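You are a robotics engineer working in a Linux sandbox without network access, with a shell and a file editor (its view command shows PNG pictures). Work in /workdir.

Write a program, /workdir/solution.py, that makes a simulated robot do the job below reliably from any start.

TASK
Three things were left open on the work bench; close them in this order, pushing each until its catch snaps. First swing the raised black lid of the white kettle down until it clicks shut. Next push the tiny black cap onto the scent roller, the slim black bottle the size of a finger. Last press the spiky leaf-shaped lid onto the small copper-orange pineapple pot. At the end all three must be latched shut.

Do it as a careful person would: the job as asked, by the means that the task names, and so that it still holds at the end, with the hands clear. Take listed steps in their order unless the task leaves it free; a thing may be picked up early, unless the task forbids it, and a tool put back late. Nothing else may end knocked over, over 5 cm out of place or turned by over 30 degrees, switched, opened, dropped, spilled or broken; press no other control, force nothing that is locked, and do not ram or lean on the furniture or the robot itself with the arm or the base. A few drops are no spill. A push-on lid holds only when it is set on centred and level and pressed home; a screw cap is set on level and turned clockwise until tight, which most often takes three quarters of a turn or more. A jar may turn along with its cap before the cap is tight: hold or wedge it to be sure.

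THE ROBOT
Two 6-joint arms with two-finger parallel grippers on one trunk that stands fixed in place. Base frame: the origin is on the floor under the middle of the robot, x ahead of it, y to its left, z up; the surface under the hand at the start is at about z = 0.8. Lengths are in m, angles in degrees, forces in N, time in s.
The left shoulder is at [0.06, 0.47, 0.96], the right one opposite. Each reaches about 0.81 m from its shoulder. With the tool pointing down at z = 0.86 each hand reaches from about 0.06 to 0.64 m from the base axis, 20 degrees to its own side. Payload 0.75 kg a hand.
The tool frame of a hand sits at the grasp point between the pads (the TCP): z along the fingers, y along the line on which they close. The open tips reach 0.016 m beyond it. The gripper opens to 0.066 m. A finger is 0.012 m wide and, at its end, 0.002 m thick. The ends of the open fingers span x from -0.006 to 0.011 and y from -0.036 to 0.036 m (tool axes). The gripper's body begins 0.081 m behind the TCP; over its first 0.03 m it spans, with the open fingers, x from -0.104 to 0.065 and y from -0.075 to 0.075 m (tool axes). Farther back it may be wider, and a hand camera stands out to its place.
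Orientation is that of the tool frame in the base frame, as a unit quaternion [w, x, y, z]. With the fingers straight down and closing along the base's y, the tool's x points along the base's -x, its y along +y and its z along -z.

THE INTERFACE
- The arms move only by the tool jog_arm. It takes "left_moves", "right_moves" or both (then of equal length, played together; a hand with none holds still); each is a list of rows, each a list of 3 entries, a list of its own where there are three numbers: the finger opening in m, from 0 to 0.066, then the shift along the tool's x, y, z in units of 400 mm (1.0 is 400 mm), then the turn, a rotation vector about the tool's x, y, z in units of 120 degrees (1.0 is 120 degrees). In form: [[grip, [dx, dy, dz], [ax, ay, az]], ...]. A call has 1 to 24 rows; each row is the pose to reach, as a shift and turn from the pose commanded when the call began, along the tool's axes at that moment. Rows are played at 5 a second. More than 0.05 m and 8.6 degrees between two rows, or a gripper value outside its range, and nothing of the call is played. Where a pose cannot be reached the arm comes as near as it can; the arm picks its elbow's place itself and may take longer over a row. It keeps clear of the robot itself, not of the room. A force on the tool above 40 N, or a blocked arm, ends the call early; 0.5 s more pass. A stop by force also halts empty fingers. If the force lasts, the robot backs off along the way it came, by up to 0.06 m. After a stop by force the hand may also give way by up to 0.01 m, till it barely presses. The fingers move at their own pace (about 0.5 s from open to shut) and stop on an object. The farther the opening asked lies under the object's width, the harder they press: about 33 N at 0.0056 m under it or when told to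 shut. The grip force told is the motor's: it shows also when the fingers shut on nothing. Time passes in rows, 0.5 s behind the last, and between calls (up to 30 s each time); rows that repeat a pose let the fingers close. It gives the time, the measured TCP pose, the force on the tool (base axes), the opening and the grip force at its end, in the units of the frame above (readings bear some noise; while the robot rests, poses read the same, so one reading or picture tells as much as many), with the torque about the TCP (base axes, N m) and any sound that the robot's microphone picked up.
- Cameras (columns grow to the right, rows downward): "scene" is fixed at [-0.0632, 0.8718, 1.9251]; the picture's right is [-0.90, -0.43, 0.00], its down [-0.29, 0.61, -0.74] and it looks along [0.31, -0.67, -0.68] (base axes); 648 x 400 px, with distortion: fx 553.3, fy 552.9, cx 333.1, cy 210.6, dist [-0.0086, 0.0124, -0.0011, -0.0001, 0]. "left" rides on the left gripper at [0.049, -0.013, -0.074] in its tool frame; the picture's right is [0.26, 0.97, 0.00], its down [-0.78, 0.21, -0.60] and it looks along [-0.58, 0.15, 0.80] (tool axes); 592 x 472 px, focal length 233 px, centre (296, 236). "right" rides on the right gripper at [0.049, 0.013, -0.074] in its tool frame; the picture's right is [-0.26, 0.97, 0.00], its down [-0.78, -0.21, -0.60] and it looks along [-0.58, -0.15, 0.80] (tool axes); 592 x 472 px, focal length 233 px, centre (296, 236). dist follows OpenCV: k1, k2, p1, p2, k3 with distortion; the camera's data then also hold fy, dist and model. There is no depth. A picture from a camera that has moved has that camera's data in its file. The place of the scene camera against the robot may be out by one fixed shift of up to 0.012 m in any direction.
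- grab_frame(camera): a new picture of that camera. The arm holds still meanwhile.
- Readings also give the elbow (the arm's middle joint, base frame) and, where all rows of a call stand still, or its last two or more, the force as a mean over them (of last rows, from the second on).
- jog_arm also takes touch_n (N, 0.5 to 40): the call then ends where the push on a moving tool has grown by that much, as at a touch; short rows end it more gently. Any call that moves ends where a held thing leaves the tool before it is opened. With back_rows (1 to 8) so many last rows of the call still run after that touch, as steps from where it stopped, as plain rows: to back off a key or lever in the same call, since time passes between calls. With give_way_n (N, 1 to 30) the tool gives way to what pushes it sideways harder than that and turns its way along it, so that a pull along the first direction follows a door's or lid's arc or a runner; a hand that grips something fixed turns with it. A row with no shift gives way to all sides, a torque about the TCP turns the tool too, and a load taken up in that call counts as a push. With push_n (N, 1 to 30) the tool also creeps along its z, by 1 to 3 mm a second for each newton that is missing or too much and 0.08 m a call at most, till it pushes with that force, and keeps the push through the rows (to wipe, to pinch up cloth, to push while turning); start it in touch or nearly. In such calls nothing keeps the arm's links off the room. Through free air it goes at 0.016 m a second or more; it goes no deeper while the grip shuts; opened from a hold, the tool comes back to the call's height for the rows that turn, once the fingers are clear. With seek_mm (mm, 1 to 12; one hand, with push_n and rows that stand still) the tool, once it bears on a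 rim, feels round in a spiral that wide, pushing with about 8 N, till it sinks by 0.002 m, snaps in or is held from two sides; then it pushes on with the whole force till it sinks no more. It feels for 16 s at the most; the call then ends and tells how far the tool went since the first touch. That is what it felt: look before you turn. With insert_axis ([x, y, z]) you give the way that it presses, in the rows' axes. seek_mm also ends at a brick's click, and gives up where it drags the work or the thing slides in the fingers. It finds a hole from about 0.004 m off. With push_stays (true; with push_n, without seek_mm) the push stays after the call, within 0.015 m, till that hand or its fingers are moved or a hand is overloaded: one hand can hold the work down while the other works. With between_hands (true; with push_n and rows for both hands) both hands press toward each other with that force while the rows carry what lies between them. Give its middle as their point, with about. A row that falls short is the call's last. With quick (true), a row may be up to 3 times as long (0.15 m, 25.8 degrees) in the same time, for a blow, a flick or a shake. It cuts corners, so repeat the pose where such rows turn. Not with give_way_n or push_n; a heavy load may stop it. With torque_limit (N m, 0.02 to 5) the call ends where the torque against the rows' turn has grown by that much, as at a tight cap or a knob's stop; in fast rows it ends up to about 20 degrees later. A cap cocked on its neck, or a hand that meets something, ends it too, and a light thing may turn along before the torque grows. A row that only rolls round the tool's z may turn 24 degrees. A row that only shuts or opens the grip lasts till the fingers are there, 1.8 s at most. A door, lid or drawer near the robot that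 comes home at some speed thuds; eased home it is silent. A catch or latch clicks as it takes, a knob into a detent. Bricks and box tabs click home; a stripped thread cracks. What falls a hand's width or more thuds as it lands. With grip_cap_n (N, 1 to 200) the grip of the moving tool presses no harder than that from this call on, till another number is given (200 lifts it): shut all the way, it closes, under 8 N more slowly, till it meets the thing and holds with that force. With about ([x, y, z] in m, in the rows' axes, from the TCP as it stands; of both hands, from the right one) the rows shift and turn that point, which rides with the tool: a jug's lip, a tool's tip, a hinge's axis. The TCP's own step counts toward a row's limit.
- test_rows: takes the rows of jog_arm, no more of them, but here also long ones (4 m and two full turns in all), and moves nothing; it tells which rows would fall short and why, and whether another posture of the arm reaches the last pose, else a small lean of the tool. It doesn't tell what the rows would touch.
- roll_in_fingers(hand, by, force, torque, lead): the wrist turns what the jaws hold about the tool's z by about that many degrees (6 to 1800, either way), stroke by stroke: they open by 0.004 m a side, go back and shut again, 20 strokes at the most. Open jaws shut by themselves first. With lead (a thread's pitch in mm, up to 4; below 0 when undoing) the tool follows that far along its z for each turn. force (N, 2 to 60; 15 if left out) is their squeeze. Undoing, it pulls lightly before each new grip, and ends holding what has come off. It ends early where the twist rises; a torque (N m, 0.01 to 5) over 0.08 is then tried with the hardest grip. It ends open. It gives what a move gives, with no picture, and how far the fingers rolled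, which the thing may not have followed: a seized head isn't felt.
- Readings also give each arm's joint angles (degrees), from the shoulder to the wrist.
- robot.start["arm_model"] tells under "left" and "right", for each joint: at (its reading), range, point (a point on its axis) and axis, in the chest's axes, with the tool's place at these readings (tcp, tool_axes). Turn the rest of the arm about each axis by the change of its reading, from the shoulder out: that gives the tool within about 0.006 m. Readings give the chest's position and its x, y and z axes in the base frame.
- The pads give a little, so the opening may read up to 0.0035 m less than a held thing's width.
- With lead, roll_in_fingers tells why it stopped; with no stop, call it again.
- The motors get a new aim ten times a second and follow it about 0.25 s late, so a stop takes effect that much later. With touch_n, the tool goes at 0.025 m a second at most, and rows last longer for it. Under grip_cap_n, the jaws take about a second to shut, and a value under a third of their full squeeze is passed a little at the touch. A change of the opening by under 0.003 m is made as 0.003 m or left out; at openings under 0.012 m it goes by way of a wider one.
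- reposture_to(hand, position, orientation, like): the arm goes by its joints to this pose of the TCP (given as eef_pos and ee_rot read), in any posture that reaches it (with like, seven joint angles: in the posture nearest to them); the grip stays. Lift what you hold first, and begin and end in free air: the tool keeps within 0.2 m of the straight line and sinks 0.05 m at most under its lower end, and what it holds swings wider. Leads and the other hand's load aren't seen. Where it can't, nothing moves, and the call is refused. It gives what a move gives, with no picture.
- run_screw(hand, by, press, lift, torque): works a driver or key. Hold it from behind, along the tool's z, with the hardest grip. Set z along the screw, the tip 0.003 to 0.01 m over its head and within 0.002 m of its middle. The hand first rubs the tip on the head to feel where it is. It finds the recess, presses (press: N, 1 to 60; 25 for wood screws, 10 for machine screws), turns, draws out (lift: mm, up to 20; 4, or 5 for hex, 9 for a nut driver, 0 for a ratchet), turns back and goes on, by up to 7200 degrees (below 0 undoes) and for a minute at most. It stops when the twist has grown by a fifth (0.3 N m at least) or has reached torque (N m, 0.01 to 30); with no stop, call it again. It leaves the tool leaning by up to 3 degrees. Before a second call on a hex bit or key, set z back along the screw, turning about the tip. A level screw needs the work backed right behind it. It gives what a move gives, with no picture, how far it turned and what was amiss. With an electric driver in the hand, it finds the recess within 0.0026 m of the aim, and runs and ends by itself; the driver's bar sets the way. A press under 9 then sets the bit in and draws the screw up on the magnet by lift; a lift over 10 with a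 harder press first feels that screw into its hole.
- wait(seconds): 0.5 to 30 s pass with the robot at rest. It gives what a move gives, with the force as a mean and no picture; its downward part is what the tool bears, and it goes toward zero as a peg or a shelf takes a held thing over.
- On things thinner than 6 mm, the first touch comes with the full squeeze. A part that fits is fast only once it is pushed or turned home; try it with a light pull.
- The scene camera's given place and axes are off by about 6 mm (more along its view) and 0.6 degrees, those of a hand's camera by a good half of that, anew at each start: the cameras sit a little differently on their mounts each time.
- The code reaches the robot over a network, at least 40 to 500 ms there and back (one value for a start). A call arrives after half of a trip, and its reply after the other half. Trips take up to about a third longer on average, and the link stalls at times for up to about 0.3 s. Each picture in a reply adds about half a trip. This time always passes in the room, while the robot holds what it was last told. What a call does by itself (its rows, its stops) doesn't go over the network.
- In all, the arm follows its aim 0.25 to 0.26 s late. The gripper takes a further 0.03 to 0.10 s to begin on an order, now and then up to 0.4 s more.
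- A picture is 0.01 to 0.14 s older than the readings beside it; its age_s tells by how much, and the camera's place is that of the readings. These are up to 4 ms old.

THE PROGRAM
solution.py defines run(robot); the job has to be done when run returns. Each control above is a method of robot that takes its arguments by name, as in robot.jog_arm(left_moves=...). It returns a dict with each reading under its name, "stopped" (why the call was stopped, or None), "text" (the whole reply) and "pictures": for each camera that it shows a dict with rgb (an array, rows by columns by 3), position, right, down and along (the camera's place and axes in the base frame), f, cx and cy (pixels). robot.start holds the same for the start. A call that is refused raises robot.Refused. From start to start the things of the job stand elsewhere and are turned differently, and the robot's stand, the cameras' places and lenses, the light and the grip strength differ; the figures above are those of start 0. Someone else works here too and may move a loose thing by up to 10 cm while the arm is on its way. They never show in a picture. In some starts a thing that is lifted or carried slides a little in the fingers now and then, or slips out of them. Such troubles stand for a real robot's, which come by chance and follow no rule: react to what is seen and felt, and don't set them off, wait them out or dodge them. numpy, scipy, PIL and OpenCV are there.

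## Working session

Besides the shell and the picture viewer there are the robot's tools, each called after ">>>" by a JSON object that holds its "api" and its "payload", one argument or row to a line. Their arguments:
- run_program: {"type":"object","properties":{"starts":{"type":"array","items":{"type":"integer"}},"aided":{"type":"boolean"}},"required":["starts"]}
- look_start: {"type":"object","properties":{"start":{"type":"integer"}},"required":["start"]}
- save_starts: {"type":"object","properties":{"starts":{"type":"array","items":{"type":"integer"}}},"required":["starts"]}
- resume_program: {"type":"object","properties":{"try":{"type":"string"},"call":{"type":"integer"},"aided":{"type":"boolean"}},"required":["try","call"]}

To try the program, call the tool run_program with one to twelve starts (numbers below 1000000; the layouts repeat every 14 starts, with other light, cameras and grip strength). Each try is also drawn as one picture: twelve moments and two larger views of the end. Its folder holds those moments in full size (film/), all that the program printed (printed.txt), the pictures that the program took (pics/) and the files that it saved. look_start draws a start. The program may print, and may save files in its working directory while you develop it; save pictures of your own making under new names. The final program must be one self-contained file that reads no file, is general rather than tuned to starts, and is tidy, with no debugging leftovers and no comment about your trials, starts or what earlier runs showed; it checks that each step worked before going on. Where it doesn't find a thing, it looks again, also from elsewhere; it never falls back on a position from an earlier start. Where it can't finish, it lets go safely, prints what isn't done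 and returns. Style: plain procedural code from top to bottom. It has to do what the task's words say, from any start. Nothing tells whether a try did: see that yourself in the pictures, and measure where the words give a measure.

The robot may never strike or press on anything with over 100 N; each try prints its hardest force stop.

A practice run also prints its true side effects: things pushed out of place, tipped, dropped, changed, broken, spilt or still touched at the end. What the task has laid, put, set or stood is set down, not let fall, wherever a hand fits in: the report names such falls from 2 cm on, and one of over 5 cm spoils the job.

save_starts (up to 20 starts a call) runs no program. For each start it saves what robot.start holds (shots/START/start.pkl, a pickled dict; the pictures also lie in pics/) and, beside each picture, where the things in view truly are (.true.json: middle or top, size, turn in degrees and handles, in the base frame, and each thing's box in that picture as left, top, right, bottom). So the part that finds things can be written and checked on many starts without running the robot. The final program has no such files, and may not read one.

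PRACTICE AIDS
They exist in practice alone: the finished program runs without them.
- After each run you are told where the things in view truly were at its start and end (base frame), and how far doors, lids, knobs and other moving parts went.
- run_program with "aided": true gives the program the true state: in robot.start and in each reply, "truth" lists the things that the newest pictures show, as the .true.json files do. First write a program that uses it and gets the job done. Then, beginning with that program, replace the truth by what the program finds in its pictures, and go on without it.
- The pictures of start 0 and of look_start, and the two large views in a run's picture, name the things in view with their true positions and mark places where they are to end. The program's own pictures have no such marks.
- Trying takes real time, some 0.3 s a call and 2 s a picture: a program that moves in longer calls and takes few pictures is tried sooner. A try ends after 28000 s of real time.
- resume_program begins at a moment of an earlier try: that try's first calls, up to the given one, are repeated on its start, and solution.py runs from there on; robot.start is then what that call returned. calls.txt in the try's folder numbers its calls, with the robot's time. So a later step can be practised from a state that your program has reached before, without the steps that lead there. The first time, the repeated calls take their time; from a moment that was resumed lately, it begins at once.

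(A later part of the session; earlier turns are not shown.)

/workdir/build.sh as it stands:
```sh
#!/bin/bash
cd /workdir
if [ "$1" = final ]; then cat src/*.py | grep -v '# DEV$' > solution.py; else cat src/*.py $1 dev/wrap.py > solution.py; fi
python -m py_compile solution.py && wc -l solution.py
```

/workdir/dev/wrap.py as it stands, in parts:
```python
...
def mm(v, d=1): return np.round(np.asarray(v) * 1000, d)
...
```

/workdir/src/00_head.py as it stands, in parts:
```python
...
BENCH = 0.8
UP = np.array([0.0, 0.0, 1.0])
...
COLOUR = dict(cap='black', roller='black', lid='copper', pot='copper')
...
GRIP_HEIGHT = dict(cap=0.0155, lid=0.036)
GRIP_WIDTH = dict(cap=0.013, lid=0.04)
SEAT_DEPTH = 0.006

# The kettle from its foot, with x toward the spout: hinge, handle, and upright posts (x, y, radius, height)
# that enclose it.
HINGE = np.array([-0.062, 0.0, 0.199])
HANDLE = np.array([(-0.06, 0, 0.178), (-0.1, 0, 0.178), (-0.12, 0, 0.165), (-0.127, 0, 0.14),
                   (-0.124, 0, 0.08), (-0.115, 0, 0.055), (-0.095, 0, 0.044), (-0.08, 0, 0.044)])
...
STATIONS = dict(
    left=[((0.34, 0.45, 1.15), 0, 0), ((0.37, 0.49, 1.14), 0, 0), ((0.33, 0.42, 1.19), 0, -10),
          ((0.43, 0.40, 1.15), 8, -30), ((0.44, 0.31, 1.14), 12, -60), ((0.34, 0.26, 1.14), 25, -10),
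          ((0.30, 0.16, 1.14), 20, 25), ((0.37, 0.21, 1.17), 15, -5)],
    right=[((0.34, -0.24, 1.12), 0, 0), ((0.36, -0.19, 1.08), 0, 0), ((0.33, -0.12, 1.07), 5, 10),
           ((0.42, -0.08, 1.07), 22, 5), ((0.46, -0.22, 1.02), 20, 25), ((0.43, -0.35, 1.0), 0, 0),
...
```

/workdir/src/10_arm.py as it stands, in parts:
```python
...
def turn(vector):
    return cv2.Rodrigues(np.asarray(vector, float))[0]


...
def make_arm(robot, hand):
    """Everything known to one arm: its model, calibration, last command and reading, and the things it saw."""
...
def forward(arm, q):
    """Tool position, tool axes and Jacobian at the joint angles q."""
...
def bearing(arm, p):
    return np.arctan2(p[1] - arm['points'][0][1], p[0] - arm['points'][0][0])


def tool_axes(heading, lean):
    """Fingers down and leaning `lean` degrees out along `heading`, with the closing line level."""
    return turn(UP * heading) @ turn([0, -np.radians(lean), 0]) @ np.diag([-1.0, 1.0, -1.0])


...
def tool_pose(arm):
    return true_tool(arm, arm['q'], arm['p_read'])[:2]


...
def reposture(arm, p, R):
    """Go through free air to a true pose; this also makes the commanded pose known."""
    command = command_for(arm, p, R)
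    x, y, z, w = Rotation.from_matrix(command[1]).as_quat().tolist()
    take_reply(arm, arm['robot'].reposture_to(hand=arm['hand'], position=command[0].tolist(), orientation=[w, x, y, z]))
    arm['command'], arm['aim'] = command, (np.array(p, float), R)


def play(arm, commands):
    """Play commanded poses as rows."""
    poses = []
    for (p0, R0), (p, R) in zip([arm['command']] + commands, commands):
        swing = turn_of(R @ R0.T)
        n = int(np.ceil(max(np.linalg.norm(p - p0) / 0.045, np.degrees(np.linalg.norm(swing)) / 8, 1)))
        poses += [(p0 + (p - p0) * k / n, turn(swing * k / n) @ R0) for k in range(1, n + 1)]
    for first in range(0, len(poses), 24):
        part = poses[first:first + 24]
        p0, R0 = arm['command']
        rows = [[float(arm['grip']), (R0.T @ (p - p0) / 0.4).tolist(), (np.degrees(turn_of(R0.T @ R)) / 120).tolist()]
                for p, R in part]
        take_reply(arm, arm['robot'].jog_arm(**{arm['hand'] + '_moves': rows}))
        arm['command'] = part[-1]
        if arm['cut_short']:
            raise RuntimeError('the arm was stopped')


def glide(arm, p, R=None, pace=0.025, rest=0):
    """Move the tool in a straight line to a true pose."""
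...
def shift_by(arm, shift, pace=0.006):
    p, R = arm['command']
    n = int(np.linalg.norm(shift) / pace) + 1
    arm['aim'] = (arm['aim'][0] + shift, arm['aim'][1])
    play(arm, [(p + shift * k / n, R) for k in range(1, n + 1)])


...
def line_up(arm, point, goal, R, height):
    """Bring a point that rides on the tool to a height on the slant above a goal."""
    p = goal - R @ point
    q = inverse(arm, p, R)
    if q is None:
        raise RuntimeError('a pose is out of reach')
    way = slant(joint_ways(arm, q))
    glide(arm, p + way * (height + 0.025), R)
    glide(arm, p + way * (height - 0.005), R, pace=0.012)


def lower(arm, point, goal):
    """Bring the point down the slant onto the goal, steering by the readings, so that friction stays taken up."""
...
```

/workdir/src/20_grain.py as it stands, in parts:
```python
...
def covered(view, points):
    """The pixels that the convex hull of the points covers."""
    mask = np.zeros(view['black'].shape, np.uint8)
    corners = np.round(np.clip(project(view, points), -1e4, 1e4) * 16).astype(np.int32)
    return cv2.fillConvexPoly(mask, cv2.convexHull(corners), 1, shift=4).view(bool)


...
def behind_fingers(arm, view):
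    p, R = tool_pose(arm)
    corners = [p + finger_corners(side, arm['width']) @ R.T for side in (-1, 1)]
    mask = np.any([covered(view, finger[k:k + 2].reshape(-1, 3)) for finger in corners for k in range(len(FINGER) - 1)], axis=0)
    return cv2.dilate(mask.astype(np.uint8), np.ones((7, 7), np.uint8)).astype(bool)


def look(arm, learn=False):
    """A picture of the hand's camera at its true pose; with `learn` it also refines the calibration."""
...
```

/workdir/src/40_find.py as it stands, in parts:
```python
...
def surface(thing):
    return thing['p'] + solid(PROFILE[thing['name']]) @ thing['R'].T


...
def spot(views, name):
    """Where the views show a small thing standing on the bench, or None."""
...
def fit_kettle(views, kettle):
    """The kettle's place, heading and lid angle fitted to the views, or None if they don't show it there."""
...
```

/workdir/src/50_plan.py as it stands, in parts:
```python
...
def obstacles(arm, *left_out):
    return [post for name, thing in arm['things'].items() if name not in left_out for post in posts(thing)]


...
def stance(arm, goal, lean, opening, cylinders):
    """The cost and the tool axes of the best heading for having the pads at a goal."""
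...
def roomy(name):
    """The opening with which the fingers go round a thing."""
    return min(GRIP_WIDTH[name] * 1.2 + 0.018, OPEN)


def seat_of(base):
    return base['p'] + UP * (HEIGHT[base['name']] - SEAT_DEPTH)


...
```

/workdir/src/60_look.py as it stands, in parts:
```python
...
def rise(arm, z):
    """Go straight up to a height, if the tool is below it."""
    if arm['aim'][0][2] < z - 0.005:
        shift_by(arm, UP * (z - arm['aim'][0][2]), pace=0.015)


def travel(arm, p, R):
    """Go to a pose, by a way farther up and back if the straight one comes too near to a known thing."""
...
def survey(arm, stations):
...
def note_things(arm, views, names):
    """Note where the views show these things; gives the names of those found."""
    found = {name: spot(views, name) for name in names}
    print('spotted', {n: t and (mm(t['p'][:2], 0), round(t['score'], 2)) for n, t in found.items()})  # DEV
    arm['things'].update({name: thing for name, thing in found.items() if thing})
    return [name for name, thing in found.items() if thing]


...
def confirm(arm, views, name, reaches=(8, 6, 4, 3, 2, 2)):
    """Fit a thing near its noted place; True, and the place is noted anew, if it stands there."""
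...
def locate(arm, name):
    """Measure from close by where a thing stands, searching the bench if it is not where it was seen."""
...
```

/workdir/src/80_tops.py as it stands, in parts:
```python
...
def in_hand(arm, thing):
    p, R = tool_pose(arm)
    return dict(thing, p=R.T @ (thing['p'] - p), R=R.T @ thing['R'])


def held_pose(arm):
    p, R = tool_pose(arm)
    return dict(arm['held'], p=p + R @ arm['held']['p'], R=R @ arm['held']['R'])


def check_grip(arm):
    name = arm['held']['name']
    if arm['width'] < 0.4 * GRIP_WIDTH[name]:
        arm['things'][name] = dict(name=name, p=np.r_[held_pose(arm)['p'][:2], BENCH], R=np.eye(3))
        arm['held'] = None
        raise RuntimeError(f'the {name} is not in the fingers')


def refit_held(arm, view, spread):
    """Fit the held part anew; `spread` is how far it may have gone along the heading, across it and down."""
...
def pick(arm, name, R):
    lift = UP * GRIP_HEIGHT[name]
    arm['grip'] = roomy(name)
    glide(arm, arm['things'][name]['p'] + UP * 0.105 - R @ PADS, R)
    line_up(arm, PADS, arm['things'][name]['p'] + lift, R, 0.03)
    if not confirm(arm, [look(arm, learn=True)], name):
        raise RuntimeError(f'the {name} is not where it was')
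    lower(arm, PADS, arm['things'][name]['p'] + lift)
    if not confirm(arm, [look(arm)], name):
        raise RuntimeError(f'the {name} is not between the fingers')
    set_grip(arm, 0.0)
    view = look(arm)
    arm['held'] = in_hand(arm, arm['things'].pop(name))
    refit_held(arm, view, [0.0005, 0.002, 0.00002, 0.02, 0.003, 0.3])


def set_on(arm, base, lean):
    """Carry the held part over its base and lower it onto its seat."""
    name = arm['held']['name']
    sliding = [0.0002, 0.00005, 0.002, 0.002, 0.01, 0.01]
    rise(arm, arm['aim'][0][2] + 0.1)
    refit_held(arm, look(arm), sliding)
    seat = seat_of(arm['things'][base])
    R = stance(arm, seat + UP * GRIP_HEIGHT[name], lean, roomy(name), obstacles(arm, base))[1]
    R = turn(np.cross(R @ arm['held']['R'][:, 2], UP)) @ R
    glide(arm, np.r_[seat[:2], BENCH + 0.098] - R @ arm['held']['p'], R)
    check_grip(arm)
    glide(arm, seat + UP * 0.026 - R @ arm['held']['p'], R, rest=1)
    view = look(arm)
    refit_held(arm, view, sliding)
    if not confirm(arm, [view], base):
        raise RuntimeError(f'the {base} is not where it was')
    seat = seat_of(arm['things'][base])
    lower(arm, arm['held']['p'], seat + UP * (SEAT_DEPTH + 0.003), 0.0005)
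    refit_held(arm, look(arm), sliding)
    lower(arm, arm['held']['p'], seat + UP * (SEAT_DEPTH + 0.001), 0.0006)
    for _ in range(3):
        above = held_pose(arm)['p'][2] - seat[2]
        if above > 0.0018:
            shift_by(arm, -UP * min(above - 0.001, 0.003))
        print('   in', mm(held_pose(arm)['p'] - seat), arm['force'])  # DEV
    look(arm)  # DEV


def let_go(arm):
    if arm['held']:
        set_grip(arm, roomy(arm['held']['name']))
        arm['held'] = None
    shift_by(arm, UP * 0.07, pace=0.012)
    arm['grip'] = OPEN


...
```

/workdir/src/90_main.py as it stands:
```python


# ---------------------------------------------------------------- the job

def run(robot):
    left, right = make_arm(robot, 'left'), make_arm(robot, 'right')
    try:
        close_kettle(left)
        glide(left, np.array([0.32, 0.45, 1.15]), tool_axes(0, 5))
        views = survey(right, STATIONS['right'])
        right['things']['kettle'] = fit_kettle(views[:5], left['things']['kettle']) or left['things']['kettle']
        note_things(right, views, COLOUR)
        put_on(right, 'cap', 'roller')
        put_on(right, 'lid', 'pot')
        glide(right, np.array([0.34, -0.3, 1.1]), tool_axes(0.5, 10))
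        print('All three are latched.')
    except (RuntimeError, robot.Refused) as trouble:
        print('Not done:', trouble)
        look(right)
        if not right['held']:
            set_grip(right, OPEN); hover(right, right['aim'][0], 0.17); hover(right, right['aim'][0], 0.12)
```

View /workdir/v/a.png

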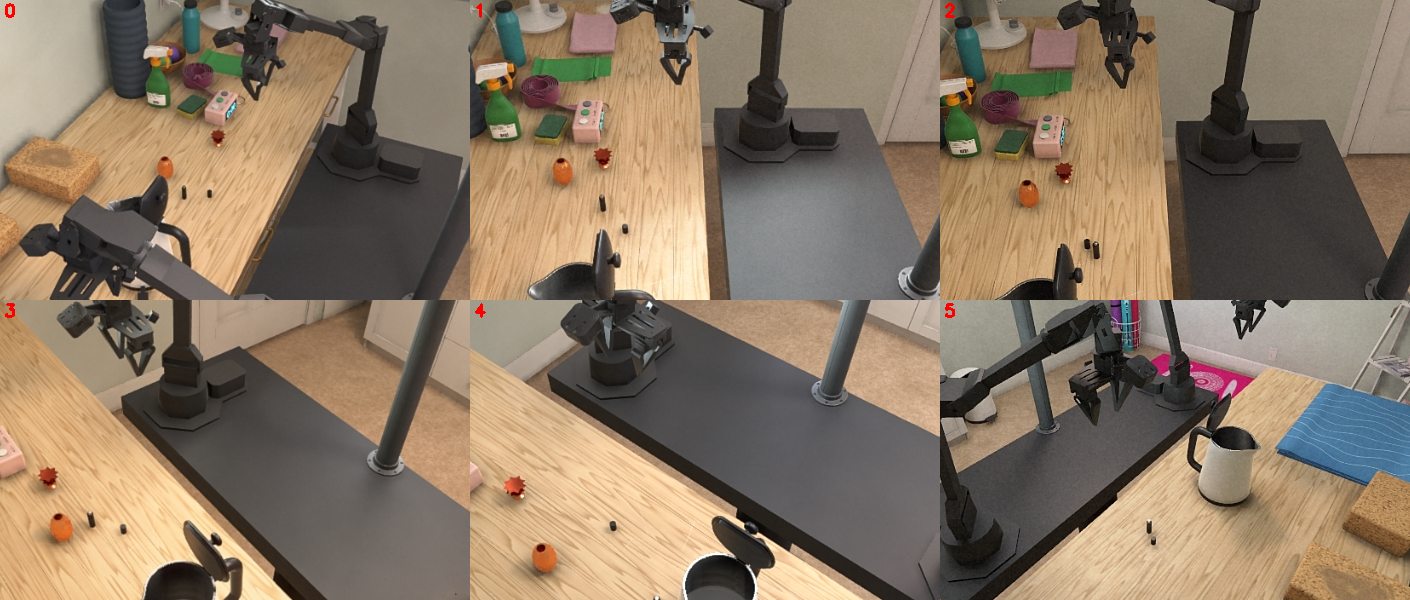

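```bash
cd /workdir; python - <<'E'
import re
def sub(f,a,b):
    s=open(f).read(); assert s.count(a)==1,(f,a,s.count(a)); open(f,'w').write(s.replace(a,b))
sub('src/00_head.py',"SEAT_DEPTH = 0.006\n","""SEAT_DEPTH = 0.006

# How far a part may shift and turn (along the heading, across it, upright) as the fingers shut, and later in them.
GRIPPING = [0.0005, 0.002, 0.00002, 0.02, 0.003, 0.3]
SLIDING = [0.0002, 0.00005, 0.002, 0.002, 0.01, 0.01]
""")
sub('src/10_arm.py',"""        if arm['cut_short']:
            raise RuntimeError('the arm was stopped')
""","""        if arm['cut_short']:
            arm['command'], arm['aim'] = (arm['p_read'], forward(arm, arm['q'])[1]), tool_pose(arm)
            raise RuntimeError('the arm was stopped')
""")
sub('src/20_grain.py',"""    return cv2.dilate(mask.astype(np.uint8), np.ones((7, 7), np.uint8)).astype(bool)
""","""    if arm['held']:
        mask |= covered(view, surface(held_pose(arm)))
    return cv2.dilate(mask.astype(np.uint8), np.ones((7, 7), np.uint8)).astype(bool)
""")
s=open('src/80_tops.py').read()
s=s.replace("[0.0005, 0.002, 0.00002, 0.02, 0.003, 0.3]","GRIPPING")
s=s.replace("""    arm['held'] = in_hand(arm, arm['things'].pop(name))
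""","""    thing = arm['things'].pop(name)
    arm['held'] = in_hand(arm, dict(thing, home=thing['p']))
""")
a=s.index('def set_on'); b=s.index('def let_go')
s=s[:a]+'''def upright_axes(arm, foot, lean, *left_out):
    """Tool axes that hold the held part upright on a spot."""
    name = arm['held']['name']
    cost, R = stance(arm, foot + UP * GRIP_HEIGHT[name], lean, roomy(name), obstacles(arm, *left_out))
    print('  stance', round(cost, 1))  # DEV
    if cost > 40:
        raise RuntimeError(f'there is no room or reach for the {name} in this grip')
    return turn(np.cross(R @ arm['held']['R'][:, 2], UP)) @ R


def carry_over(arm, base, lean):
    """Bring the held part just above its base and measure both, following the base if it has been moved."""
    for _ in range(3):
        seat = seat_of(arm['things'][base])
        line_up(arm, arm['held']['p'], seat + UP * SEAT_DEPTH, upright_axes(arm, seat, lean, base), 0.02)
        view = look(arm)
        refit_held(arm, view, SLIDING)
        if confirm(arm, [view], base):
            return seat_of(arm['things'][base])
        rise(arm, BENCH + 0.16)
        locate(arm, base)
    raise RuntimeError(f'the {base} is not where it was')


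def slips_in(arm, seat):
    """Lower the held part gently from the rim; True if it sinks toward its seat."""
    for _ in range(4):
        print('   in', mm((held_pose(arm)['p'] - seat) @ turn(UP * bearing(arm, seat))), arm['force'])  # DEV
        if held_pose(arm)['p'][2] - seat[2] < 0.0033:
            return True
        shift_by(arm, -UP * 0.0018)
    print('   in', mm((held_pose(arm)['p'] - seat) @ turn(UP * bearing(arm, seat))), arm['force'])  # DEV
    return held_pose(arm)['p'][2] - seat[2] < 0.0033


def set_on(arm, base, lean):
    """Set the held part on its base, trying a little to each side if it rests on the rim."""
    rise(arm, arm['aim'][0][2] + 0.1)
    refit_held(arm, look(arm), SLIDING)
    for offset in ((0, 0), (0, 0), (0, 0), (-1, 0), (1, 0), (0, 1), (0, -1)):
        seat = carry_over(arm, base, lean)
        outward = turn(UP * bearing(arm, seat))
        goal = seat + outward @ [offset[0] * 0.001 - 0.0002, offset[1] * 0.001, SEAT_DEPTH + 0.0005]
        lower(arm, arm['held']['p'], goal)
        if np.linalg.norm((held_pose(arm)['p'] - goal)[:2]) < 0.0012 and slips_in(arm, seat):
            return
        shift_by(arm, outward @ [0.002, 0, 0.035], pace=0.012)
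    raise RuntimeError(f'it does not go onto the {base}')


def set_down(arm):
    """Stand the held part on the bench where it was taken from."""
    home = arm['held']['home']
    lean = np.degrees(np.arccos(-arm['held']['R'][2, 2]))
    rise(arm, BENCH + 0.13)
    R = upright_axes(arm, home, lean)
    travel(arm, home + UP * 0.1 - R @ arm['held']['p'], R)
    line_up(arm, arm['held']['p'], home, R, 0.02)
    lower(arm, arm['held']['p'], home + UP * 0.001)


'''+s[b:]
open('src/80_tops.py','w').write(s)
open('src/90_main.py','w').write('''

# ---------------------------------------------------------------- the job

def come_clear(arm):
    """After a mishap: set down what is held and rise into free air."""
    if arm['command'] is None:
        return
    try:
        if arm['held']:
            check_grip(arm)
            set_down(arm)
    except RuntimeError as trouble:
        print('While setting down:', trouble)
    let_go(arm)
    reposture(arm, *arm['aim'])


def persist(step, arm, *details):
    """Try a step up to four times; True if it worked."""
    for _ in range(4):
        try:
            step(arm, *details)
            return True
        except (RuntimeError, arm['robot'].Refused) as trouble:
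            print('Trying again:', trouble)
            look(arm)  # DEV
            come_clear(arm)
    return False


def look_over(arm, kettle):
    views = survey(arm, STATIONS['right'])
    arm['things']['kettle'] = fit_kettle(views[:5], kettle) or kettle
    note_things(arm, views, COLOUR)


def run(robot):
    left, right = make_arm(robot, 'left'), make_arm(robot, 'right')
    if not persist(close_kettle, left):
        return print('Not done: kettle')
    glide(left, np.array([0.32, 0.45, 1.15]), tool_axes(0, 5))
    persist(look_over, right, left['things']['kettle'])
    if not persist(put_on, right, 'cap', 'roller'):
        return print('Not done: cap')
    if not persist(put_on, right, 'lid', 'pot'):
        return print('Not done: lid')
    glide(right, np.array([0.34, -0.3, 1.1]), tool_axes(0.5, 10))
    print('All three are latched.')
''')
sub('src/10_arm.py',"    glide(arm, p + way * (height + 0.025), R)\n","    travel(arm, p + way * (height + 0.025), R)\n")
E
./build.sh
```

```text
1190 solution.py
```

>>> {"api": "run_program", "payload": {
  "starts": [0,2,3,4,7,8,10,11,12],
  "aided": true
}}

```text
start 0: the program ran to its end; ended at 299 s after 226 calls; force stops 0; side effects: none; picture: runs/015_start0/film.png
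truly, at the start (base frame, m): kettle lid middle [0.397, 0.129, 1.056], turned to 81.9 degrees (shut 0.0, open 82.0); scent roller middle [0.463, -0.134, 0.824], turned -42.0 degrees; pineapple pot middle [0.556, -0.197, 0.833], turned 177.0 degrees; roller cap middle [0.4, -0.17, 0.81], turned 0.0 degrees; pineapple lid middle [0.47, -0.39, 0.823], turned 0.0 degrees; kettle switch middle [0.395, 0.227, 0.822], turned to -0.0 degrees (shut 0.0, open 14.0)
truly, at the end (base frame, m): kettle lid middle [0.447, 0.129, 0.999], turned to -0.0 degrees (shut 0.0, open 82.0); scent roller middle [0.462, -0.134, 0.824], turned -42.0 degrees; pineapple pot middle [0.576, -0.122, 0.833], turned 176.0 degrees; roller cap middle [0.462, -0.134, 0.853], turned -2.0 degrees; pineapple lid middle [0.576, -0.122, 0.883], turned 22.0 degrees; add key middle [0.531, -0.505, 0.859], slid to -0.0 (shut 0.0, open 0.002); start key middle [0.531, -0.545, 0.859], slid to -0.0 (shut 0.0, open 0.002); kettle switch middle [0.395, 0.227, 0.822], turned to 0.0 degrees (shut 0.0, open 14.0); hold timer middle [0.525, -0.545, 0.829], turned -90.0 degrees; clear key middle [0.531, -0.585, 0.859], slid to -0.0 (shut 0.0, open 0.002); kettle middle [0.419, 0.13, 0.898], turned -180.0 degrees; mat spray trigger middle [0.71, -0.519, 0.98], turned to -0.0 degrees (shut 0.0, open 20.0)
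truly, parts that move: kettle lid turns from 0 (shut) to 82 (open) degrees: 81.9 at the start, -0 to 81.9 on the way, -0 at the end; kettle switch turns from 0 (shut) to 14 (open) degrees: -0 at the start, -0 to -0 on the way, 0 at the end; add key slides from 0 (shut) to 2 (open) mm: -0 at the start, -0 to -0 on the way, -0 at the end; start key slides from 0 (shut) to 2 (open) mm: -0 at the start, -0 to -0 on the way, -0 at the end; middle bench drawer slides from 0 (shut) to 360 (open) mm: 0 at the start, 0 to 0 on the way, 0 at the end; mat spray trigger turns from 0 (shut) to 20 (open) degrees: -0 at the start, -0 to -0 on the way, -0 at the end; clear key slides from 0 (shut) to 2 (open) mm: -0 at the start, -0 to -0 on the way, -0 at the end
All three are latched.

start 2: the program ran to its end; ended at 173 s after 137 calls; force stops 0; side effects: none; picture: runs/015_start2/film.png
truly, at the start (base frame, m): kettle lid middle [0.397, 0.129, 1.056], turned to 81.9 degrees (shut 0.0, open 82.0); scent roller middle [0.341, -0.113, 0.824], turned 92.0 degrees; pineapple pot middle [0.564, -0.354, 0.833], turned 173.0 degrees; roller cap middle [0.4, -0.17, 0.81], turned 0.0 degrees; pineapple lid middle [0.47, -0.39, 0.823], turned 0.0 degrees; kettle switch middle [0.395, 0.227, 0.822], turned to -0.0 degrees (shut 0.0, open 14.0)
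truly, at the end (base frame, m): kettle lid middle [0.447, 0.129, 0.999], turned to -0.0 degrees (shut 0.0, open 82.0); scent roller middle [0.341, -0.113, 0.824], turned 92.0 degrees; pineapple pot middle [0.563, -0.354, 0.833], turned 173.0 degrees; pineapple lid middle [0.563, -0.354, 0.883], turned 2.0 degrees; roller cap middle [0.341, -0.113, 0.853], turned 10.0 degrees; add key middle [0.531, -0.505, 0.859], slid to -0.0 (shut 0.0, open 0.002); start key middle [0.531, -0.545, 0.859], slid to -0.0 (shut 0.0, open 0.002); hold timer middle [0.525, -0.545, 0.829], turned -90.0 degrees; kettle switch middle [0.395, 0.227, 0.822], turned to 0.0 degrees (shut 0.0, open 14.0); clear key middle [0.531, -0.585, 0.859], slid to -0.0 (shut 0.0, open 0.002); mat spray trigger middle [0.71, -0.519, 0.98], turned to -0.0 degrees (shut 0.0, open 20.0); kettle middle [0.419, 0.13, 0.898], turned -180.0 degrees
truly, parts that move: kettle lid turns from 0 (shut) to 82 (open) degrees: 81.9 at the start, -0 to 81.9 on the way, -0 at the end; kettle switch turns from 0 (shut) to 14 (open) degrees: -0 at the start, -0 to -0 on the way, 0 at the end; add key slides from 0 (shut) to 2 (open) mm: -0 at the start, -0 to -0 on the way, -0 at the end; start key slides from 0 (shut) to 2 (open) mm: -0 at the start, -0 to -0 on the way, -0 at the end; mat spray trigger turns from 0 (shut) to 20 (open) degrees: -0 at the start, -0 to -0 on the way, -0 at the end; clear key slides from 0 (shut) to 2 (open) mm: -0 at the start, -0 to -0 on the way, -0 at the end
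All three are latched.

start 3: the program ran to its end; ended at 186 s after 139 calls; force stops 0; side effects: none; picture: runs/015_start3/film.png
truly, at the start (base frame, m): kettle lid middle [0.397, 0.129, 1.056], turned to 81.9 degrees (shut 0.0, open 82.0); scent roller middle [0.457, -0.239, 0.824], turned 79.0 degrees; pineapple pot middle [0.565, -0.34, 0.833], turned 0.0 degrees; roller cap middle [0.4, -0.17, 0.81], turned 0.0 degrees; kettle switch middle [0.395, 0.227, 0.822], turned to -0.0 degrees (shut 0.0, open 14.0)
truly, at the end (base frame, m): kettle lid middle [0.447, 0.129, 0.999], turned to -0.0 degrees (shut 0.0, open 82.0); scent roller middle [0.455, -0.24, 0.824], turned 78.0 degrees; pineapple pot middle [0.564, -0.339, 0.833], turned 0.0 degrees; roller cap middle [0.455, -0.24, 0.853], turned -12.0 degrees; pineapple lid middle [0.564, -0.339, 0.883], turned 3.0 degrees; add key middle [0.531, -0.505, 0.859], slid to -0.0 (shut 0.0, open 0.002); start key middle [0.531, -0.545, 0.859], slid to -0.0 (shut 0.0, open 0.002); kettle switch middle [0.395, 0.227, 0.822], turned to 0.0 degrees (shut 0.0, open 14.0); hold timer middle [0.525, -0.545, 0.829], turned -90.0 degrees; clear key middle [0.531, -0.585, 0.859], slid to -0.0 (shut 0.0, open 0.002); kettle middle [0.419, 0.13, 0.898], turned -180.0 degrees; mat spray trigger middle [0.71, -0.519, 0.98], turned to -0.0 degrees (shut 0.0, open 20.0)
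truly, parts that move: kettle lid turns from 0 (shut) to 82 (open) degrees: 81.9 at the start, -0 to 81.9 on the way, -0 at the end; kettle switch turns from 0 (shut) to 14 (open) degrees: -0 at the start, -0 to -0 on the way, 0 at the end; add key slides from 0 (shut) to 2 (open) mm: -0 at the start, -0 to -0 on the way, -0 at the end; start key slides from 0 (shut) to 2 (open) mm: -0 at the start, -0 to -0 on the way, -0 at the end; middle bench drawer slides from 0 (shut) to 360 (open) mm: 0 at the start, 0 to 0 on the way, 0 at the end; mat spray trigger turns from 0 (shut) to 20 (open) degrees: -0 at the start, -0 to -0 on the way, -0 at the end; clear key slides from 0 (shut) to 2 (open) mm: -0 at the start, -0 to -0 on the way, -0 at the end
All three are latched.

start 4: the program ran to its end; ended at 223 s after 167 calls; force stops 0; side effects: none; picture: runs/015_start4/film.png
truly, at the start (base frame, m): kettle lid middle [0.397, 0.129, 1.056], turned to 81.9 degrees (shut 0.0, open 82.0); scent roller middle [0.378, -0.141, 0.824], turned 139.0 degrees; pineapple pot middle [0.548, -0.314, 0.833], turned 55.0 degrees; roller cap middle [0.4, -0.17, 0.81], turned 0.0 degrees; pineapple lid middle [0.47, -0.39, 0.823], turned 0.0 degrees; kettle switch middle [0.395, 0.227, 0.822], turned to -0.0 degrees (shut 0.0, open 14.0); add key middle [0.531, -0.505, 0.859], slid to -0.0 (shut 0.0, open 0.002)
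truly, at the end (base frame, m): kettle lid middle [0.447, 0.129, 0.999], turned to -0.0 degrees (shut 0.0, open 82.0); scent roller middle [0.376, -0.14, 0.824], turned 139.0 degrees; pineapple pot middle [0.487, -0.304, 0.833], turned 63.0 degrees; pineapple lid middle [0.487, -0.304, 0.883], turned 10.0 degrees; roller cap middle [0.376, -0.14, 0.853], turned -65.0 degrees; add key middle [0.531, -0.505, 0.859], slid to -0.0 (shut 0.0, open 0.002); start key middle [0.531, -0.545, 0.859], slid to -0.0 (shut 0.0, open 0.002); kettle switch middle [0.395, 0.227, 0.822], turned to 0.0 degrees (shut 0.0, open 14.0); hold timer middle [0.525, -0.545, 0.829], turned -90.0 degrees; clear key middle [0.531, -0.585, 0.859], slid to -0.0 (shut 0.0, open 0.002); kettle middle [0.419, 0.13, 0.898], turned -180.0 degrees; mat spray trigger middle [0.71, -0.519, 0.98], turned to -0.0 degrees (shut 0.0, open 20.0)
truly, parts that move: kettle lid turns from 0 (shut) to 82 (open) degrees: 81.9 at the start, -0 to 81.9 on the way, -0 at the end; kettle switch turns from 0 (shut) to 14 (open) degrees: -0 at the start, -0 to -0 on the way, 0 at the end; add key slides from 0 (shut) to 2 (open) mm: -0 at the start, -0 to -0 on the way, -0 at the end; start key slides from 0 (shut) to 2 (open) mm: -0 at the start, -0 to -0 on the way, -0 at the end; middle bench drawer slides from 0 (shut) to 360 (open) mm: 0 at the start, 0 to 0 on the way, 0 at the end; mat spray trigger turns from 0 (shut) to 20 (open) degrees: -0 at the start, -0 to -0 on the way, -0 at the end; clear key slides from 0 (shut) to 2 (open) mm: -0 at the start, -0 to -0 on the way, -0 at the end
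All three are latched.

start 7: the program ran to its end; ended at 162 s after 137 calls; force stops 0; side effects: none; picture: runs/015_start7/film.png
truly, at the start (base frame, m): kettle lid middle [0.397, 0.079, 1.056], turned to 81.9 degrees (shut 0.0, open 82.0); scent roller middle [0.447, -0.278, 0.824], turned -179.0 degrees; pineapple pot middle [0.513, -0.29, 0.833], turned -40.0 degrees; roller cap middle [0.4, -0.22, 0.81], turned 0.0 degrees; pineapple lid middle [0.47, -0.44, 0.823], turned 0.0 degrees
truly, at the end (base frame, m): kettle lid middle [0.447, 0.079, 0.999], turned to -0.0 degrees (shut 0.0, open 82.0); scent roller middle [0.446, -0.277, 0.824], turned -179.0 degrees; pineapple pot middle [0.512, -0.29, 0.833], turned -40.0 degrees; roller cap middle [0.446, -0.277, 0.853], turned -9.0 degrees; pineapple lid middle [0.512, -0.29, 0.883], turned 17.0 degrees; add key middle [0.531, -0.555, 0.859], slid to -0.0 (shut 0.0, open 0.002); start key middle [0.531, -0.595, 0.859], slid to -0.0 (shut 0.0, open 0.002); kettle switch middle [0.395, 0.177, 0.822], turned to 0.0 degrees (shut 0.0, open 14.0); hold timer middle [0.525, -0.595, 0.829], turned -90.0 degrees; kettle middle [0.419, 0.08, 0.898], turned -180.0 degrees
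truly, parts that move: kettle lid turns from 0 (shut) to 82 (open) degrees: 81.9 at the start, -0 to 81.9 on the way, -0 at the end; kettle switch turns from 0 (shut) to 14 (open) degrees: -0 at the start, -0 to -0 on the way, 0 at the end; add key slides from 0 (shut) to 2 (open) mm: -0 at the start, -0 to -0 on the way, -0 at the end; start key slides from 0 (shut) to 2 (open) mm: -0 at the start, -0 to -0 on the way, -0 at the end; mat spray trigger turns from 0 (shut) to 20 (open) degrees: -0 at the start, -0 to -0 on the way, -0 at the end; clear key slides from 0 (shut) to 2 (open) mm: -0 at the start, -0 to -0 on the way, -0 at the end
All three are latched.

start 8: the program ran to its end; ended at 166 s after 146 calls; force stops 0; side effects: none; picture: runs/015_start8/film.png
truly, at the start (base frame, m): kettle lid middle [0.397, 0.079, 1.056], turned to 81.9 degrees (shut 0.0, open 82.0); scent roller middle [0.482, -0.183, 0.824], turned -174.0 degrees; pineapple pot middle [0.506, -0.337, 0.833], turned 94.0 degrees; roller cap middle [0.4, -0.22, 0.81], turned 0.0 degrees
truly, at the end (base frame, m): kettle lid middle [0.447, 0.079, 0.999], turned to -0.0 degrees (shut 0.0, open 82.0); scent roller middle [0.481, -0.182, 0.824], turned -175.0 degrees; pineapple pot middle [0.505, -0.337, 0.833], turned 94.0 degrees; pineapple lid middle [0.505, -0.337, 0.883], turned 12.0 degrees; roller cap middle [0.481, -0.182, 0.853], turned -2.0 degrees; add key middle [0.531, -0.555, 0.859], slid to -0.0 (shut 0.0, open 0.002); start key middle [0.531, -0.595, 0.859], slid to -0.0 (shut 0.0, open 0.002); kettle switch middle [0.395, 0.177, 0.822], turned to 0.0 degrees (shut 0.0, open 14.0); kettle middle [0.419, 0.08, 0.898], turned -180.0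 degrees; hold timer middle [0.525, -0.595, 0.829], turned -90.0 degrees
truly, parts that move: kettle lid turns from 0 (shut) to 82 (open) degrees: 81.9 at the start, -0 to 81.9 on the way, -0 at the end; kettle switch turns from 0 (shut) to 14 (open) degrees: -0 at the start, -0 to -0 on the way, 0 at the end; add key slides from 0 (shut) to 2 (open) mm: -0 at the start, -0 to -0 on the way, -0 at the end; start key slides from 0 (shut) to 2 (open) mm: -0 at the start, -0 to -0 on the way, -0 at the end; mat spray trigger turns from 0 (shut) to 20 (open) degrees: -0 at the start, -0 to -0 on the way, -0 at the end; clear key slides from 0 (shut) to 2 (open) mm: -0 at the start, -0 to -0 on the way, -0 at the end
All three are latched.

start 10: the program ran to its end; ended at 572 s after 356 calls; force stops 0; side effects: none; picture: runs/015_start10/film.png
truly, at the start (base frame, m): kettle lid middle [0.397, 0.129, 1.056], turned to 81.9 degrees (shut 0.0, open 82.0); scent roller middle [0.415, -0.143, 0.824], turned -92.0 degrees; pineapple pot middle [0.596, -0.206, 0.833], turned 1.0 degrees; roller cap middle [0.4, -0.17, 0.81], turned 0.0 degrees; pineapple lid middle [0.47, -0.39, 0.823], turned 0.0 degrees; kettle switch middle [0.395, 0.227, 0.822], turned to -0.0 degrees (shut 0.0, open 14.0)
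truly, at the end (base frame, m): kettle lid middle [0.447, 0.129, 0.999], turned to -0.0 degrees (shut 0.0, open 82.0); scent roller middle [0.415, -0.143, 0.824], turned -91.0 degrees; pineapple pot middle [0.655, -0.152, 0.833], turned 6.0 degrees; roller cap middle [0.415, -0.143, 0.853], turned -7.0 degrees; add key middle [0.531, -0.505, 0.859], slid to -0.0 (shut 0.0, open 0.002); start key middle [0.531, -0.545, 0.859], slid to -0.0 (shut 0.0, open 0.002); pineapple lid middle [0.655, -0.152, 0.883], turned 105.0 degrees; kettle switch middle [0.395, 0.227, 0.822], turned to 0.0 degrees (shut 0.0, open 14.0); hold timer middle [0.525, -0.545, 0.829], turned -90.0 degrees; clear key middle [0.531, -0.585, 0.859], slid to -0.0 (shut 0.0, open 0.002); kettle middle [0.419, 0.13, 0.898], turned -180.0 degrees
truly, parts that move: kettle lid turns from 0 (shut) to 82 (open) degrees: 81.9 at the start, -0 to 81.9 on the way, -0 at the end; kettle switch turns from 0 (shut) to 14 (open) degrees: -0 at the start, -0 to -0 on the way, 0 at the end; add key slides from 0 (shut) to 2 (open) mm: -0 at the start, -0 to -0 on the way, -0 at the end; start key slides from 0 (shut) to 2 (open) mm: -0 at the start, -0 to -0 on the way, -0 at the end; clear key slides from 0 (shut) to 2 (open) mm: -0 at the start, -0 to -0 on the way, -0 at the end; mat spray trigger turns from 0 (shut) to 20 (open) degrees: -0 at the start, -0 to -0 on the way, -0 at the end
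All three are latched.

start 11: the program ran to its end; ended at 184 s after 134 calls; force stops 0; side effects: none; picture: runs/015_start11/film.png
truly, at the start (base frame, m): kettle lid middle [0.397, 0.129, 1.056], turned to 81.9 degrees (shut 0.0, open 82.0); scent roller middle [0.342, -0.105, 0.824], turned -5.0 degrees; pineapple pot middle [0.479, -0.234, 0.833], turned 75.0 degrees; roller cap middle [0.4, -0.17, 0.81], turned 0.0 degrees; kettle switch middle [0.395, 0.227, 0.822], turned to -0.0 degrees (shut 0.0, open 14.0); pineapple lid middle [0.47, -0.39, 0.823], turned 0.0 degrees
truly, at the end (base frame, m): kettle lid middle [0.447, 0.129, 0.999], turned to -0.0 degrees (shut 0.0, open 82.0); scent roller middle [0.342, -0.105, 0.824], turned -5.0 degrees; pineapple pot middle [0.479, -0.234, 0.833], turned 75.0 degrees; pineapple lid middle [0.479, -0.234, 0.883], turned 18.0 degrees; roller cap middle [0.342, -0.105, 0.853], turned 7.0 degrees; add key middle [0.531, -0.505, 0.859], slid to -0.0 (shut 0.0, open 0.002); start key middle [0.531, -0.545, 0.859], slid to -0.0 (shut 0.0, open 0.002); hold timer middle [0.525, -0.545, 0.829], turned -90.0 degrees; kettle switch middle [0.395, 0.227, 0.822], turned to 0.0 degrees (shut 0.0, open 14.0); clear key middle [0.531, -0.585, 0.859], slid to -0.0 (shut 0.0, open 0.002); kettle middle [0.419, 0.13, 0.898], turned -180.0 degrees; mat spray trigger middle [0.71, -0.519, 0.98], turned to -0.0 degrees (shut 0.0, open 20.0)
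truly, parts that move: kettle lid turns from 0 (shut) to 82 (open) degrees: 81.9 at the start, -0 to 81.9 on the way, -0 at the end; kettle switch turns from 0 (shut) to 14 (open) degrees: -0 at the start, -0 to -0 on the way, 0 at the end; add key slides from 0 (shut) to 2 (open) mm: -0 at the start, -0 to -0 on the way, -0 at the end; start key slides from 0 (shut) to 2 (open) mm: -0 at the start, -0 to -0 on the way, -0 at the end; clear key slides from 0 (shut) to 2 (open) mm: -0 at the start, -0 to -0 on the way, -0 at the end; mat spray trigger turns from 0 (shut) to 20 (open) degrees: -0 at the start, -0 to -0 on the way, -0 at the end
All three are latched.

start 12: the program ran to its end; ended at 183 s after 138 calls; force stops 0; side effects: none; picture: runs/015_start12/film.png
truly, at the start (base frame, m): kettle lid middle [0.397, 0.129, 1.056], turned to 81.9 degrees (shut 0.0, open 82.0); scent roller middle [0.367, -0.145, 0.824], turned -144.0 degrees; pineapple pot middle [0.616, -0.361, 0.833], turned -178.0 degrees; roller cap middle [0.4, -0.17, 0.81], turned 0.0 degrees; kettle switch middle [0.395, 0.227, 0.822], turned to -0.0 degrees (shut 0.0, open 14.0); pineapple lid middle [0.47, -0.39, 0.823], turned 0.0 degrees
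truly, at the end (base frame, m): kettle lid middle [0.447, 0.129, 0.999], turned to -0.0 degrees (shut 0.0, open 82.0); scent roller middle [0.366, -0.146, 0.824], turned -144.0 degrees; pineapple pot middle [0.615, -0.361, 0.833], turned -178.0 degrees; roller cap middle [0.366, -0.146, 0.853], turned -64.0 degrees; pineapple lid middle [0.615, -0.361, 0.883], turned 0.0 degrees; add key middle [0.531, -0.505, 0.859], slid to -0.0 (shut 0.0, open 0.002); start key middle [0.531, -0.545, 0.859], slid to -0.0 (shut 0.0, open 0.002); kettle switch middle [0.395, 0.227, 0.822], turned to 0.0 degrees (shut 0.0, open 14.0); hold timer middle [0.525, -0.545, 0.829], turned -90.0 degrees; clear key middle [0.531, -0.585, 0.859], slid to -0.0 (shut 0.0, open 0.002); kettle middle [0.419, 0.13, 0.898], turned -180.0 degrees
truly, parts that move: kettle lid turns from 0 (shut) to 82 (open) degrees: 81.9 at the start, -0 to 81.9 on the way, -0 at the end; kettle switch turns from 0 (shut) to 14 (open) degrees: -0 at the start, -0 to -0 on the way, 0 at the end; add key slides from 0 (shut) to 2 (open) mm: -0 at the start, -0 to -0 on the way, -0 at the end; start key slides from 0 (shut) to 2 (open) mm: -0 at the start, -0 to -0 on the way, -0 at the end; clear key slides from 0 (shut) to 2 (open) mm: -0 at the start, -0 to -0 on the way, -0 at the end; mat spray trigger turns from 0 (shut) to 20 (open) degrees: -0 at the start, -0 to -0 on the way, -0 at the end
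All three are latched.
```

```bash
cd /workdir; grep -v -e '^      T' -e '   push' runs/015_start10/dev.txt | cut -c1-190
```

```text
calibration [ 0.3 -0.1  1.3  1.2  0.4  0.   0.1  0.7] [-5.1 -1.8  0.4] 8
kettle [440.7 126.2  -1.7  81. ] -0.59 70797
kettle [441.9 125.1  -2.   81.4] -0.91 18570
kettle [441.7 126.5  -1.1   4.5] -0.82 20377
   lower 5 [ 0.1 -0.4 -1.1] [-1.1  1.9  4.3]
  !! 35 59.9 {'heard': 'click'}
kettle [442.2 126.2  -0.8   1.6] -0.84 20109
calibration [ 0.1 -0.1 -3.2  2.2  3.   0.   0.  -0.1] [ 1.7 -2.4 -3.4] 7
kettle [450.6 132.7   8.6  -7.4] -0.61 23178
spotted {'cap': (array([ 398., -179.]), 0.84), 'roller': (array([ 414., -153.]), 0.83), 'lid': (array([ 464., -401.]), 0.87), 'pot': (array([ 592., -219.]), 0.94)}
spotted {'roller': (array([ 414., -153.]), 0.83)}
spotted {'roller': (array([ 414., -153.]), 0.89)}
  roller [ 413.5 -152.5] moved [-0.2  0.3] [0.76]
spotted {'cap': (array([ 398., -179.]), 0.85)}
spotted {'cap': (array([ 398., -180.]), 0.86)}
  cap [ 397.7 -179.4] moved [-0.1  0.2] [0.93]
plan [(10, 0.8), (14, 0.4), (18, 0.3), (22, 0.6), (26, 1.7), (30, 3.9), (35, 9.8), (40, 17.0)]
  cap [ 397.8 -179.3] moved [0.1 0.1] [0.98]
   lower 5 [-0.9  0.5  0.6] [3.4 2.5 6. ]
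  cap [ 397.7 -179. ] moved [-0.1  0.2] [0.82]
   held [ 4.8 -0.8 24.9] change [0.3 0.5 0. ] tilt [0.  0.4] [0.61] w 0.0126 z 0.0
   held [ 4.7 -0.8 25. ] change [ 0.1 -0.  -0.1] tilt [2.4 0.4] [0.68] w 0.0126 z 81.7
  stance 0.0
   held [ 4.7 -0.9 25. ] change [ 0.  -0.  -0.1] tilt [-0.9  0.4] [0.75] w 0.0126 z 70.6
  roller [ 413.2 -152.5] moved [-0.3 -0. ] [0.83]
   lower 4 [-1.  -0.6  0. ] [3.8 1.5 6.5]
   in [-1.2 -0.6  6.5] [3.8 1.5 6.5]
   in [-0.5 -0.6  5.3] [ 0.2 -0.2  6.4]
   in [ 0.9 -0.5  5.1] [0.6 0.6 8.1]
   in [2. 0. 5.] [ 1.9  0.1 10.2]
   in [0.6 0.3 0.9] [3.8 2.7 7.5]
  !! 90 146.3 {'heard': 'snap'}
  sits [-0.3 -0.   0. ] [0.74]
spotted {'pot': (array([ 593., -219.]), 0.88)}
spotted {'pot': (array([ 593., -219.]), 0.89)}
  pot [ 593.2 -218.8] moved [0.4 0.3] [1.   0.84]
spotted {'lid': (array([ 463., -401.]), 0.81)}
spotted {'lid': (array([ 464., -401.]), 0.8)}
  lid [ 464.3 -400.4] moved [0.3 0.3] [0.86 0.25]
plan [(10, 8.3), (14, 3.2), (18, 0.8), (22, 0.2), (26, 1.1), (30, 3.5), (35, 7.1), (40, 9.6)]
  lid [ 464.4 -400.2] moved [0.2 0.2] [0.93 0.11]
   lower 5 [0.3 0.7 0.3] [ 2.7 -1.8  5.6]
  lid [ 464.2 -399.7] moved [-0.2  0.5] [0.9 0.3]
   held [15.4 -0.9 41.8] change [0.  0.5 0. ] tilt [0. 0.] [0.82 0.3 ] w 0.0392 z 0.0
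   held [14.2 -0.9 45.3] change [ 2.3  0.  -2.9] tilt [-1.3  0. ] [0.7  0.13] w 0.0399 z 80.9
  stance 0.1
   held [12.8 -0.9 45.1] change [1.3 0.  0.6] tilt [-2.7  0.1] [0.72 0.03] w 0.0399 z 89.2
  pot [ 592.2 -213.2] moved [-1.1  5.6] [0.   0.04]
spotted {'pot': None}
spotted {'pot': None}
spotted {'pot': None}
spotted {'pot': None}
calibration [ 0.2 -0.1 -3.2  2.3  3.   0.1 -0.  -0.1] [ 1.8 -2.4 -3.5] 29
spotted {'pot': (array([ 652., -164.]), 0.91)}
spotted {'pot': None}
spotted {'pot': None}
calibration [ 0.2 -0.2 -3.2  2.3  3.   0.   0.  -0.2] [ 1.7 -2.3 -3.5] 37
spotted {'pot': (array([ 652., -165.]), 0.92)}
spotted {'pot': (array([ 647., -167.]), 0.58)}
spotted {'pot': None}
Trying again: the pot is not seen standing on the bench
  stance 0.0
   lower 5 [-0.1  0.8 -0. ] [ 2.5 -0.6  6.4]
spotted {'pot': (array([ 653., -166.]), 0.87)}
spotted {'pot': (array([ 653., -166.]), 0.87)}
  pot [ 654.1 -164.9] moved [1.4 0.7] [1.   0.59]
calibration [ 0.1 -0.1 -3.2  2.3  3.   0.1 -0.  -0.1] [ 1.6 -2.4 -3.4] 47
spotted {'lid': (array([ 467., -400.]), 0.84)}
spotted {'lid': (array([ 466., -399.]), 0.81)}
spotted {'lid': (array([ 467., -399.]), 0.8)}
  lid [ 466.9 -398.9] moved [0.4 0.4] [0.85 0.21]
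plan [(10, inf), (14, inf), (18, inf), (22, inf), (26, 21.7), (30, 12.7), (35, 10.2), (40, 10.2)]
  lid [ 466.7 -399. ] moved [-0.2 -0. ] [0.8  0.32]
   lower 5 [ 0.4  1.  -0.1] [3.2 1.9 5.8]
  lid [ 466.6 -399.9] moved [-0.1 -0.9] [0.82 0.3 ]
   held [23.  -0.2 36.2] change [0.  0.1 0. ] tilt [-0.2 -0.4] [0.77 0.28] w 0.0388 z 0.0
   held [23.8 -0.2 37.9] change [ 0.5  0.  -1.7] tilt [-1.6 -0.4] [0.55 0.09] w 0.0395 z 81.7
  stance 3.1
   held [23.3 -0.2 37.9] change [0.4 0.  0.4] tilt [-1.5 -0.5] [0.53 0.11] w 0.0395 z 91.4
  pot [ 653.7 -165. ] moved [-0.4 -0.1] [1.   0.46]
   lower 5 [ 0.4  0.8 -0.1] [3.6 0.3 5.7]
   in [0.2 0.8 6.4] [3.6 0.3 5.7]
   in [0.5 0.7 4.8] [ 0.1 -1.1  2.5]
   in [0.5 0.5 4.7] [-7.1 -4.2  3.8]
   in [0.7 0.7 4.7] [2.4 0.5 6.5]
   in [1.3 0.7 4.6] [ 2.1 -1.5  7.5]
  stance 3.1
   held [23.2 -0.1 37.8] change [-0.  0.  0.] tilt [-0.2 -0.5] [0.57 0.1 ] w 0.0395 z 86.4
  pot [ 654.  -164.8] moved [0.3 0.2] [1.   0.57]
   lower 5 [-0.3 -0.1 -0.9] [7.6 2.7 6.1]
   in [-0.5 -0.1  5.6] [7.6 2.7 6.1]
   in [-0.2  0.3  4.8] [3.8 0.3 5.2]
   in [0.1 0.2 4.7] [-2.  -0.7  6.4]
   in [0.8 0.3 4.6] [5.2 1.4 7.3]
   in [1.5 0.3 4.5] [4.2 0.7 7.2]
  stance 3.1
   held [23.5 -0.1 37.6] change [-0.3  0.   0. ] tilt [ 0.9 -0.6] [0.57 0.09] w 0.0392 z 80.6
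  pot [ 653.8 -165. ] moved [-0.2 -0.2] [1.   0.57]
   lower 6 [-0.4  0.7  0. ] [7.9 3.6 5.2]
   in [-0.6  0.7  6.5] [7.9 3.6 5.2]
   in [-0.8  0.9  5.7] [-3.9 -3.1  3.8]
   in [0.1 0.8 5. ] [-0.3 -0.6  4.7]
   in [0.8 0.8 4.7] [-4.4 -2.5  4.6]
   in [1.2 1.2 4.5] [0.4 0.6 5.6]
  stance 3.1
   held [23.5 -0.1 37.7] change [-0.   0.  -0.1] tilt [ 0.7 -0.6] [0.58 0.08] w 0.0392 z 76.1
  pot [ 653.9 -165.1] moved [ 0.1 -0.1] [0.75 0.53]
   lower 8 [ 0.6  1.7 -1. ] [12.   5.6  3.1]
  stance 3.1
   held [23.4 -0.  37.6] change [0.1 0.  0.1] tilt [ 0.5 -0.7] [0.53 0.08] w 0.0392 z 77.2
  pot [ 654.1 -164.7] moved [0.3 0.3] [0.77 0.56]
   lower 6 [-1.2  0.5 -0.1] [-5.3 -4.   1.6]
  stance 3.1
   held [23.4 -0.  37.6] change [-0.  0.  0.] tilt [ 0.6 -0.7] [0.5  0.08] w 0.0392 z 77.5
  pot [ 653.9 -164.8] moved [-0.2 -0.1] [0.8  0.55]
   lower 3 [-1.1 -0.8  0.4] [13.5  6.4  2.9]
  stance 3.1
   held [23.3  0.  37.5] change [0.  0.  0.1] tilt [ 0.6 -0.8] [0.51 0.12] w 0.0392 z 77.1
  pot [ 654.1 -164.9] moved [ 0.2 -0.1] [0.75 0.57]
   lower 5 [-0.1  0.5  0.5] [10.3  2.7  3.4]
   in [-0.3 -0.5  7. ] [10.3  2.7  3.4]
   in [0.1 0.3 7. ] [5.6 2.3 4.1]
   in [0.4 0.3 6.7] [7.6 5.  5.1]
   in [0.8 0.3 6.1] [5.8 2.9 6. ]
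   in [1.2 0.5 5.8] [5.1 2.1 4.8]
Trying again: it does not go onto the pot
  stance 6.8
   lower 4 [-0.4 -0.6  0.2] [5.3 2.5 3.8]
spotted {'pot': (array([ 653., -166.]), 0.86)}
spotted {'pot': (array([ 653., -166.]), 0.87)}
  pot [ 654.6 -164.9] moved [1.4 0.7] [1.   0.61]
calibration [ 0.2 -0.2 -3.2  2.4  3.   0.1 -0.  -0.2] [ 1.8 -2.4 -3.5] 58
spotted {'lid': (array([ 470., -401.]), 0.84)}
spotted {'lid': (array([ 468., -400.]), 0.81)}
spotted {'lid': (array([ 469., -400.]), 0.8)}
  lid [ 469.2 -399.9] moved [0.5 0.2] [0.84 0.25]
plan [(10, inf), (14, inf), (18, inf), (22, inf), (26, 22.3), (30, 12.9), (35, 10.3), (40, 10.2)]
  lid [ 469.1 -400. ] moved [-0.1 -0.1] [0.83 0.38]
   lower 5 [ 0.1 -0.   0.5] [3.7 1.7 5.3]
  lid [ 468.9 -399.8] moved [-0.2  0.2] [0.8  0.39]
   held [24.4 -0.3 35.4] change [ 0.1 -0.8  0. ] tilt [-0.1 -0.2] [0.74 0.36] w 0.0388 z 0.0
   held [24.4 -0.4 35.3] change [-0.1 -0.1  0. ] tilt [-1.2 -0.1] [0.74 0.56] w 0.0388 z 82.8
  stance 3.1
   held [24.3 -0.4 35.2] change [-0.  -0.   0.2] tilt [-0.9 -0.1] [0.73 0.46] w 0.0388 z 92.3
  pot [ 654.1 -165. ] moved [-0.5 -0.1] [1.  0.5]
   lower 4 [-0.6 -0.1  0. ] [6.4 2.5 5.2]
   in [-0.8 -0.1  6.5] [6.4 2.5 5.2]
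   in [-0.8  0.2  5.8] [4.3 2.1 6. ]
   in [-0.5 -0.   4.1] [2.9 1.7 6.8]
   in [0.1 0.  2.5] [5.  2.3 6.2]
  !! 348 556.1 {'heard': 'snap'}
  sits [ 0.6 -0.   0.2] [0.88 0.22]
All three are latched.
```

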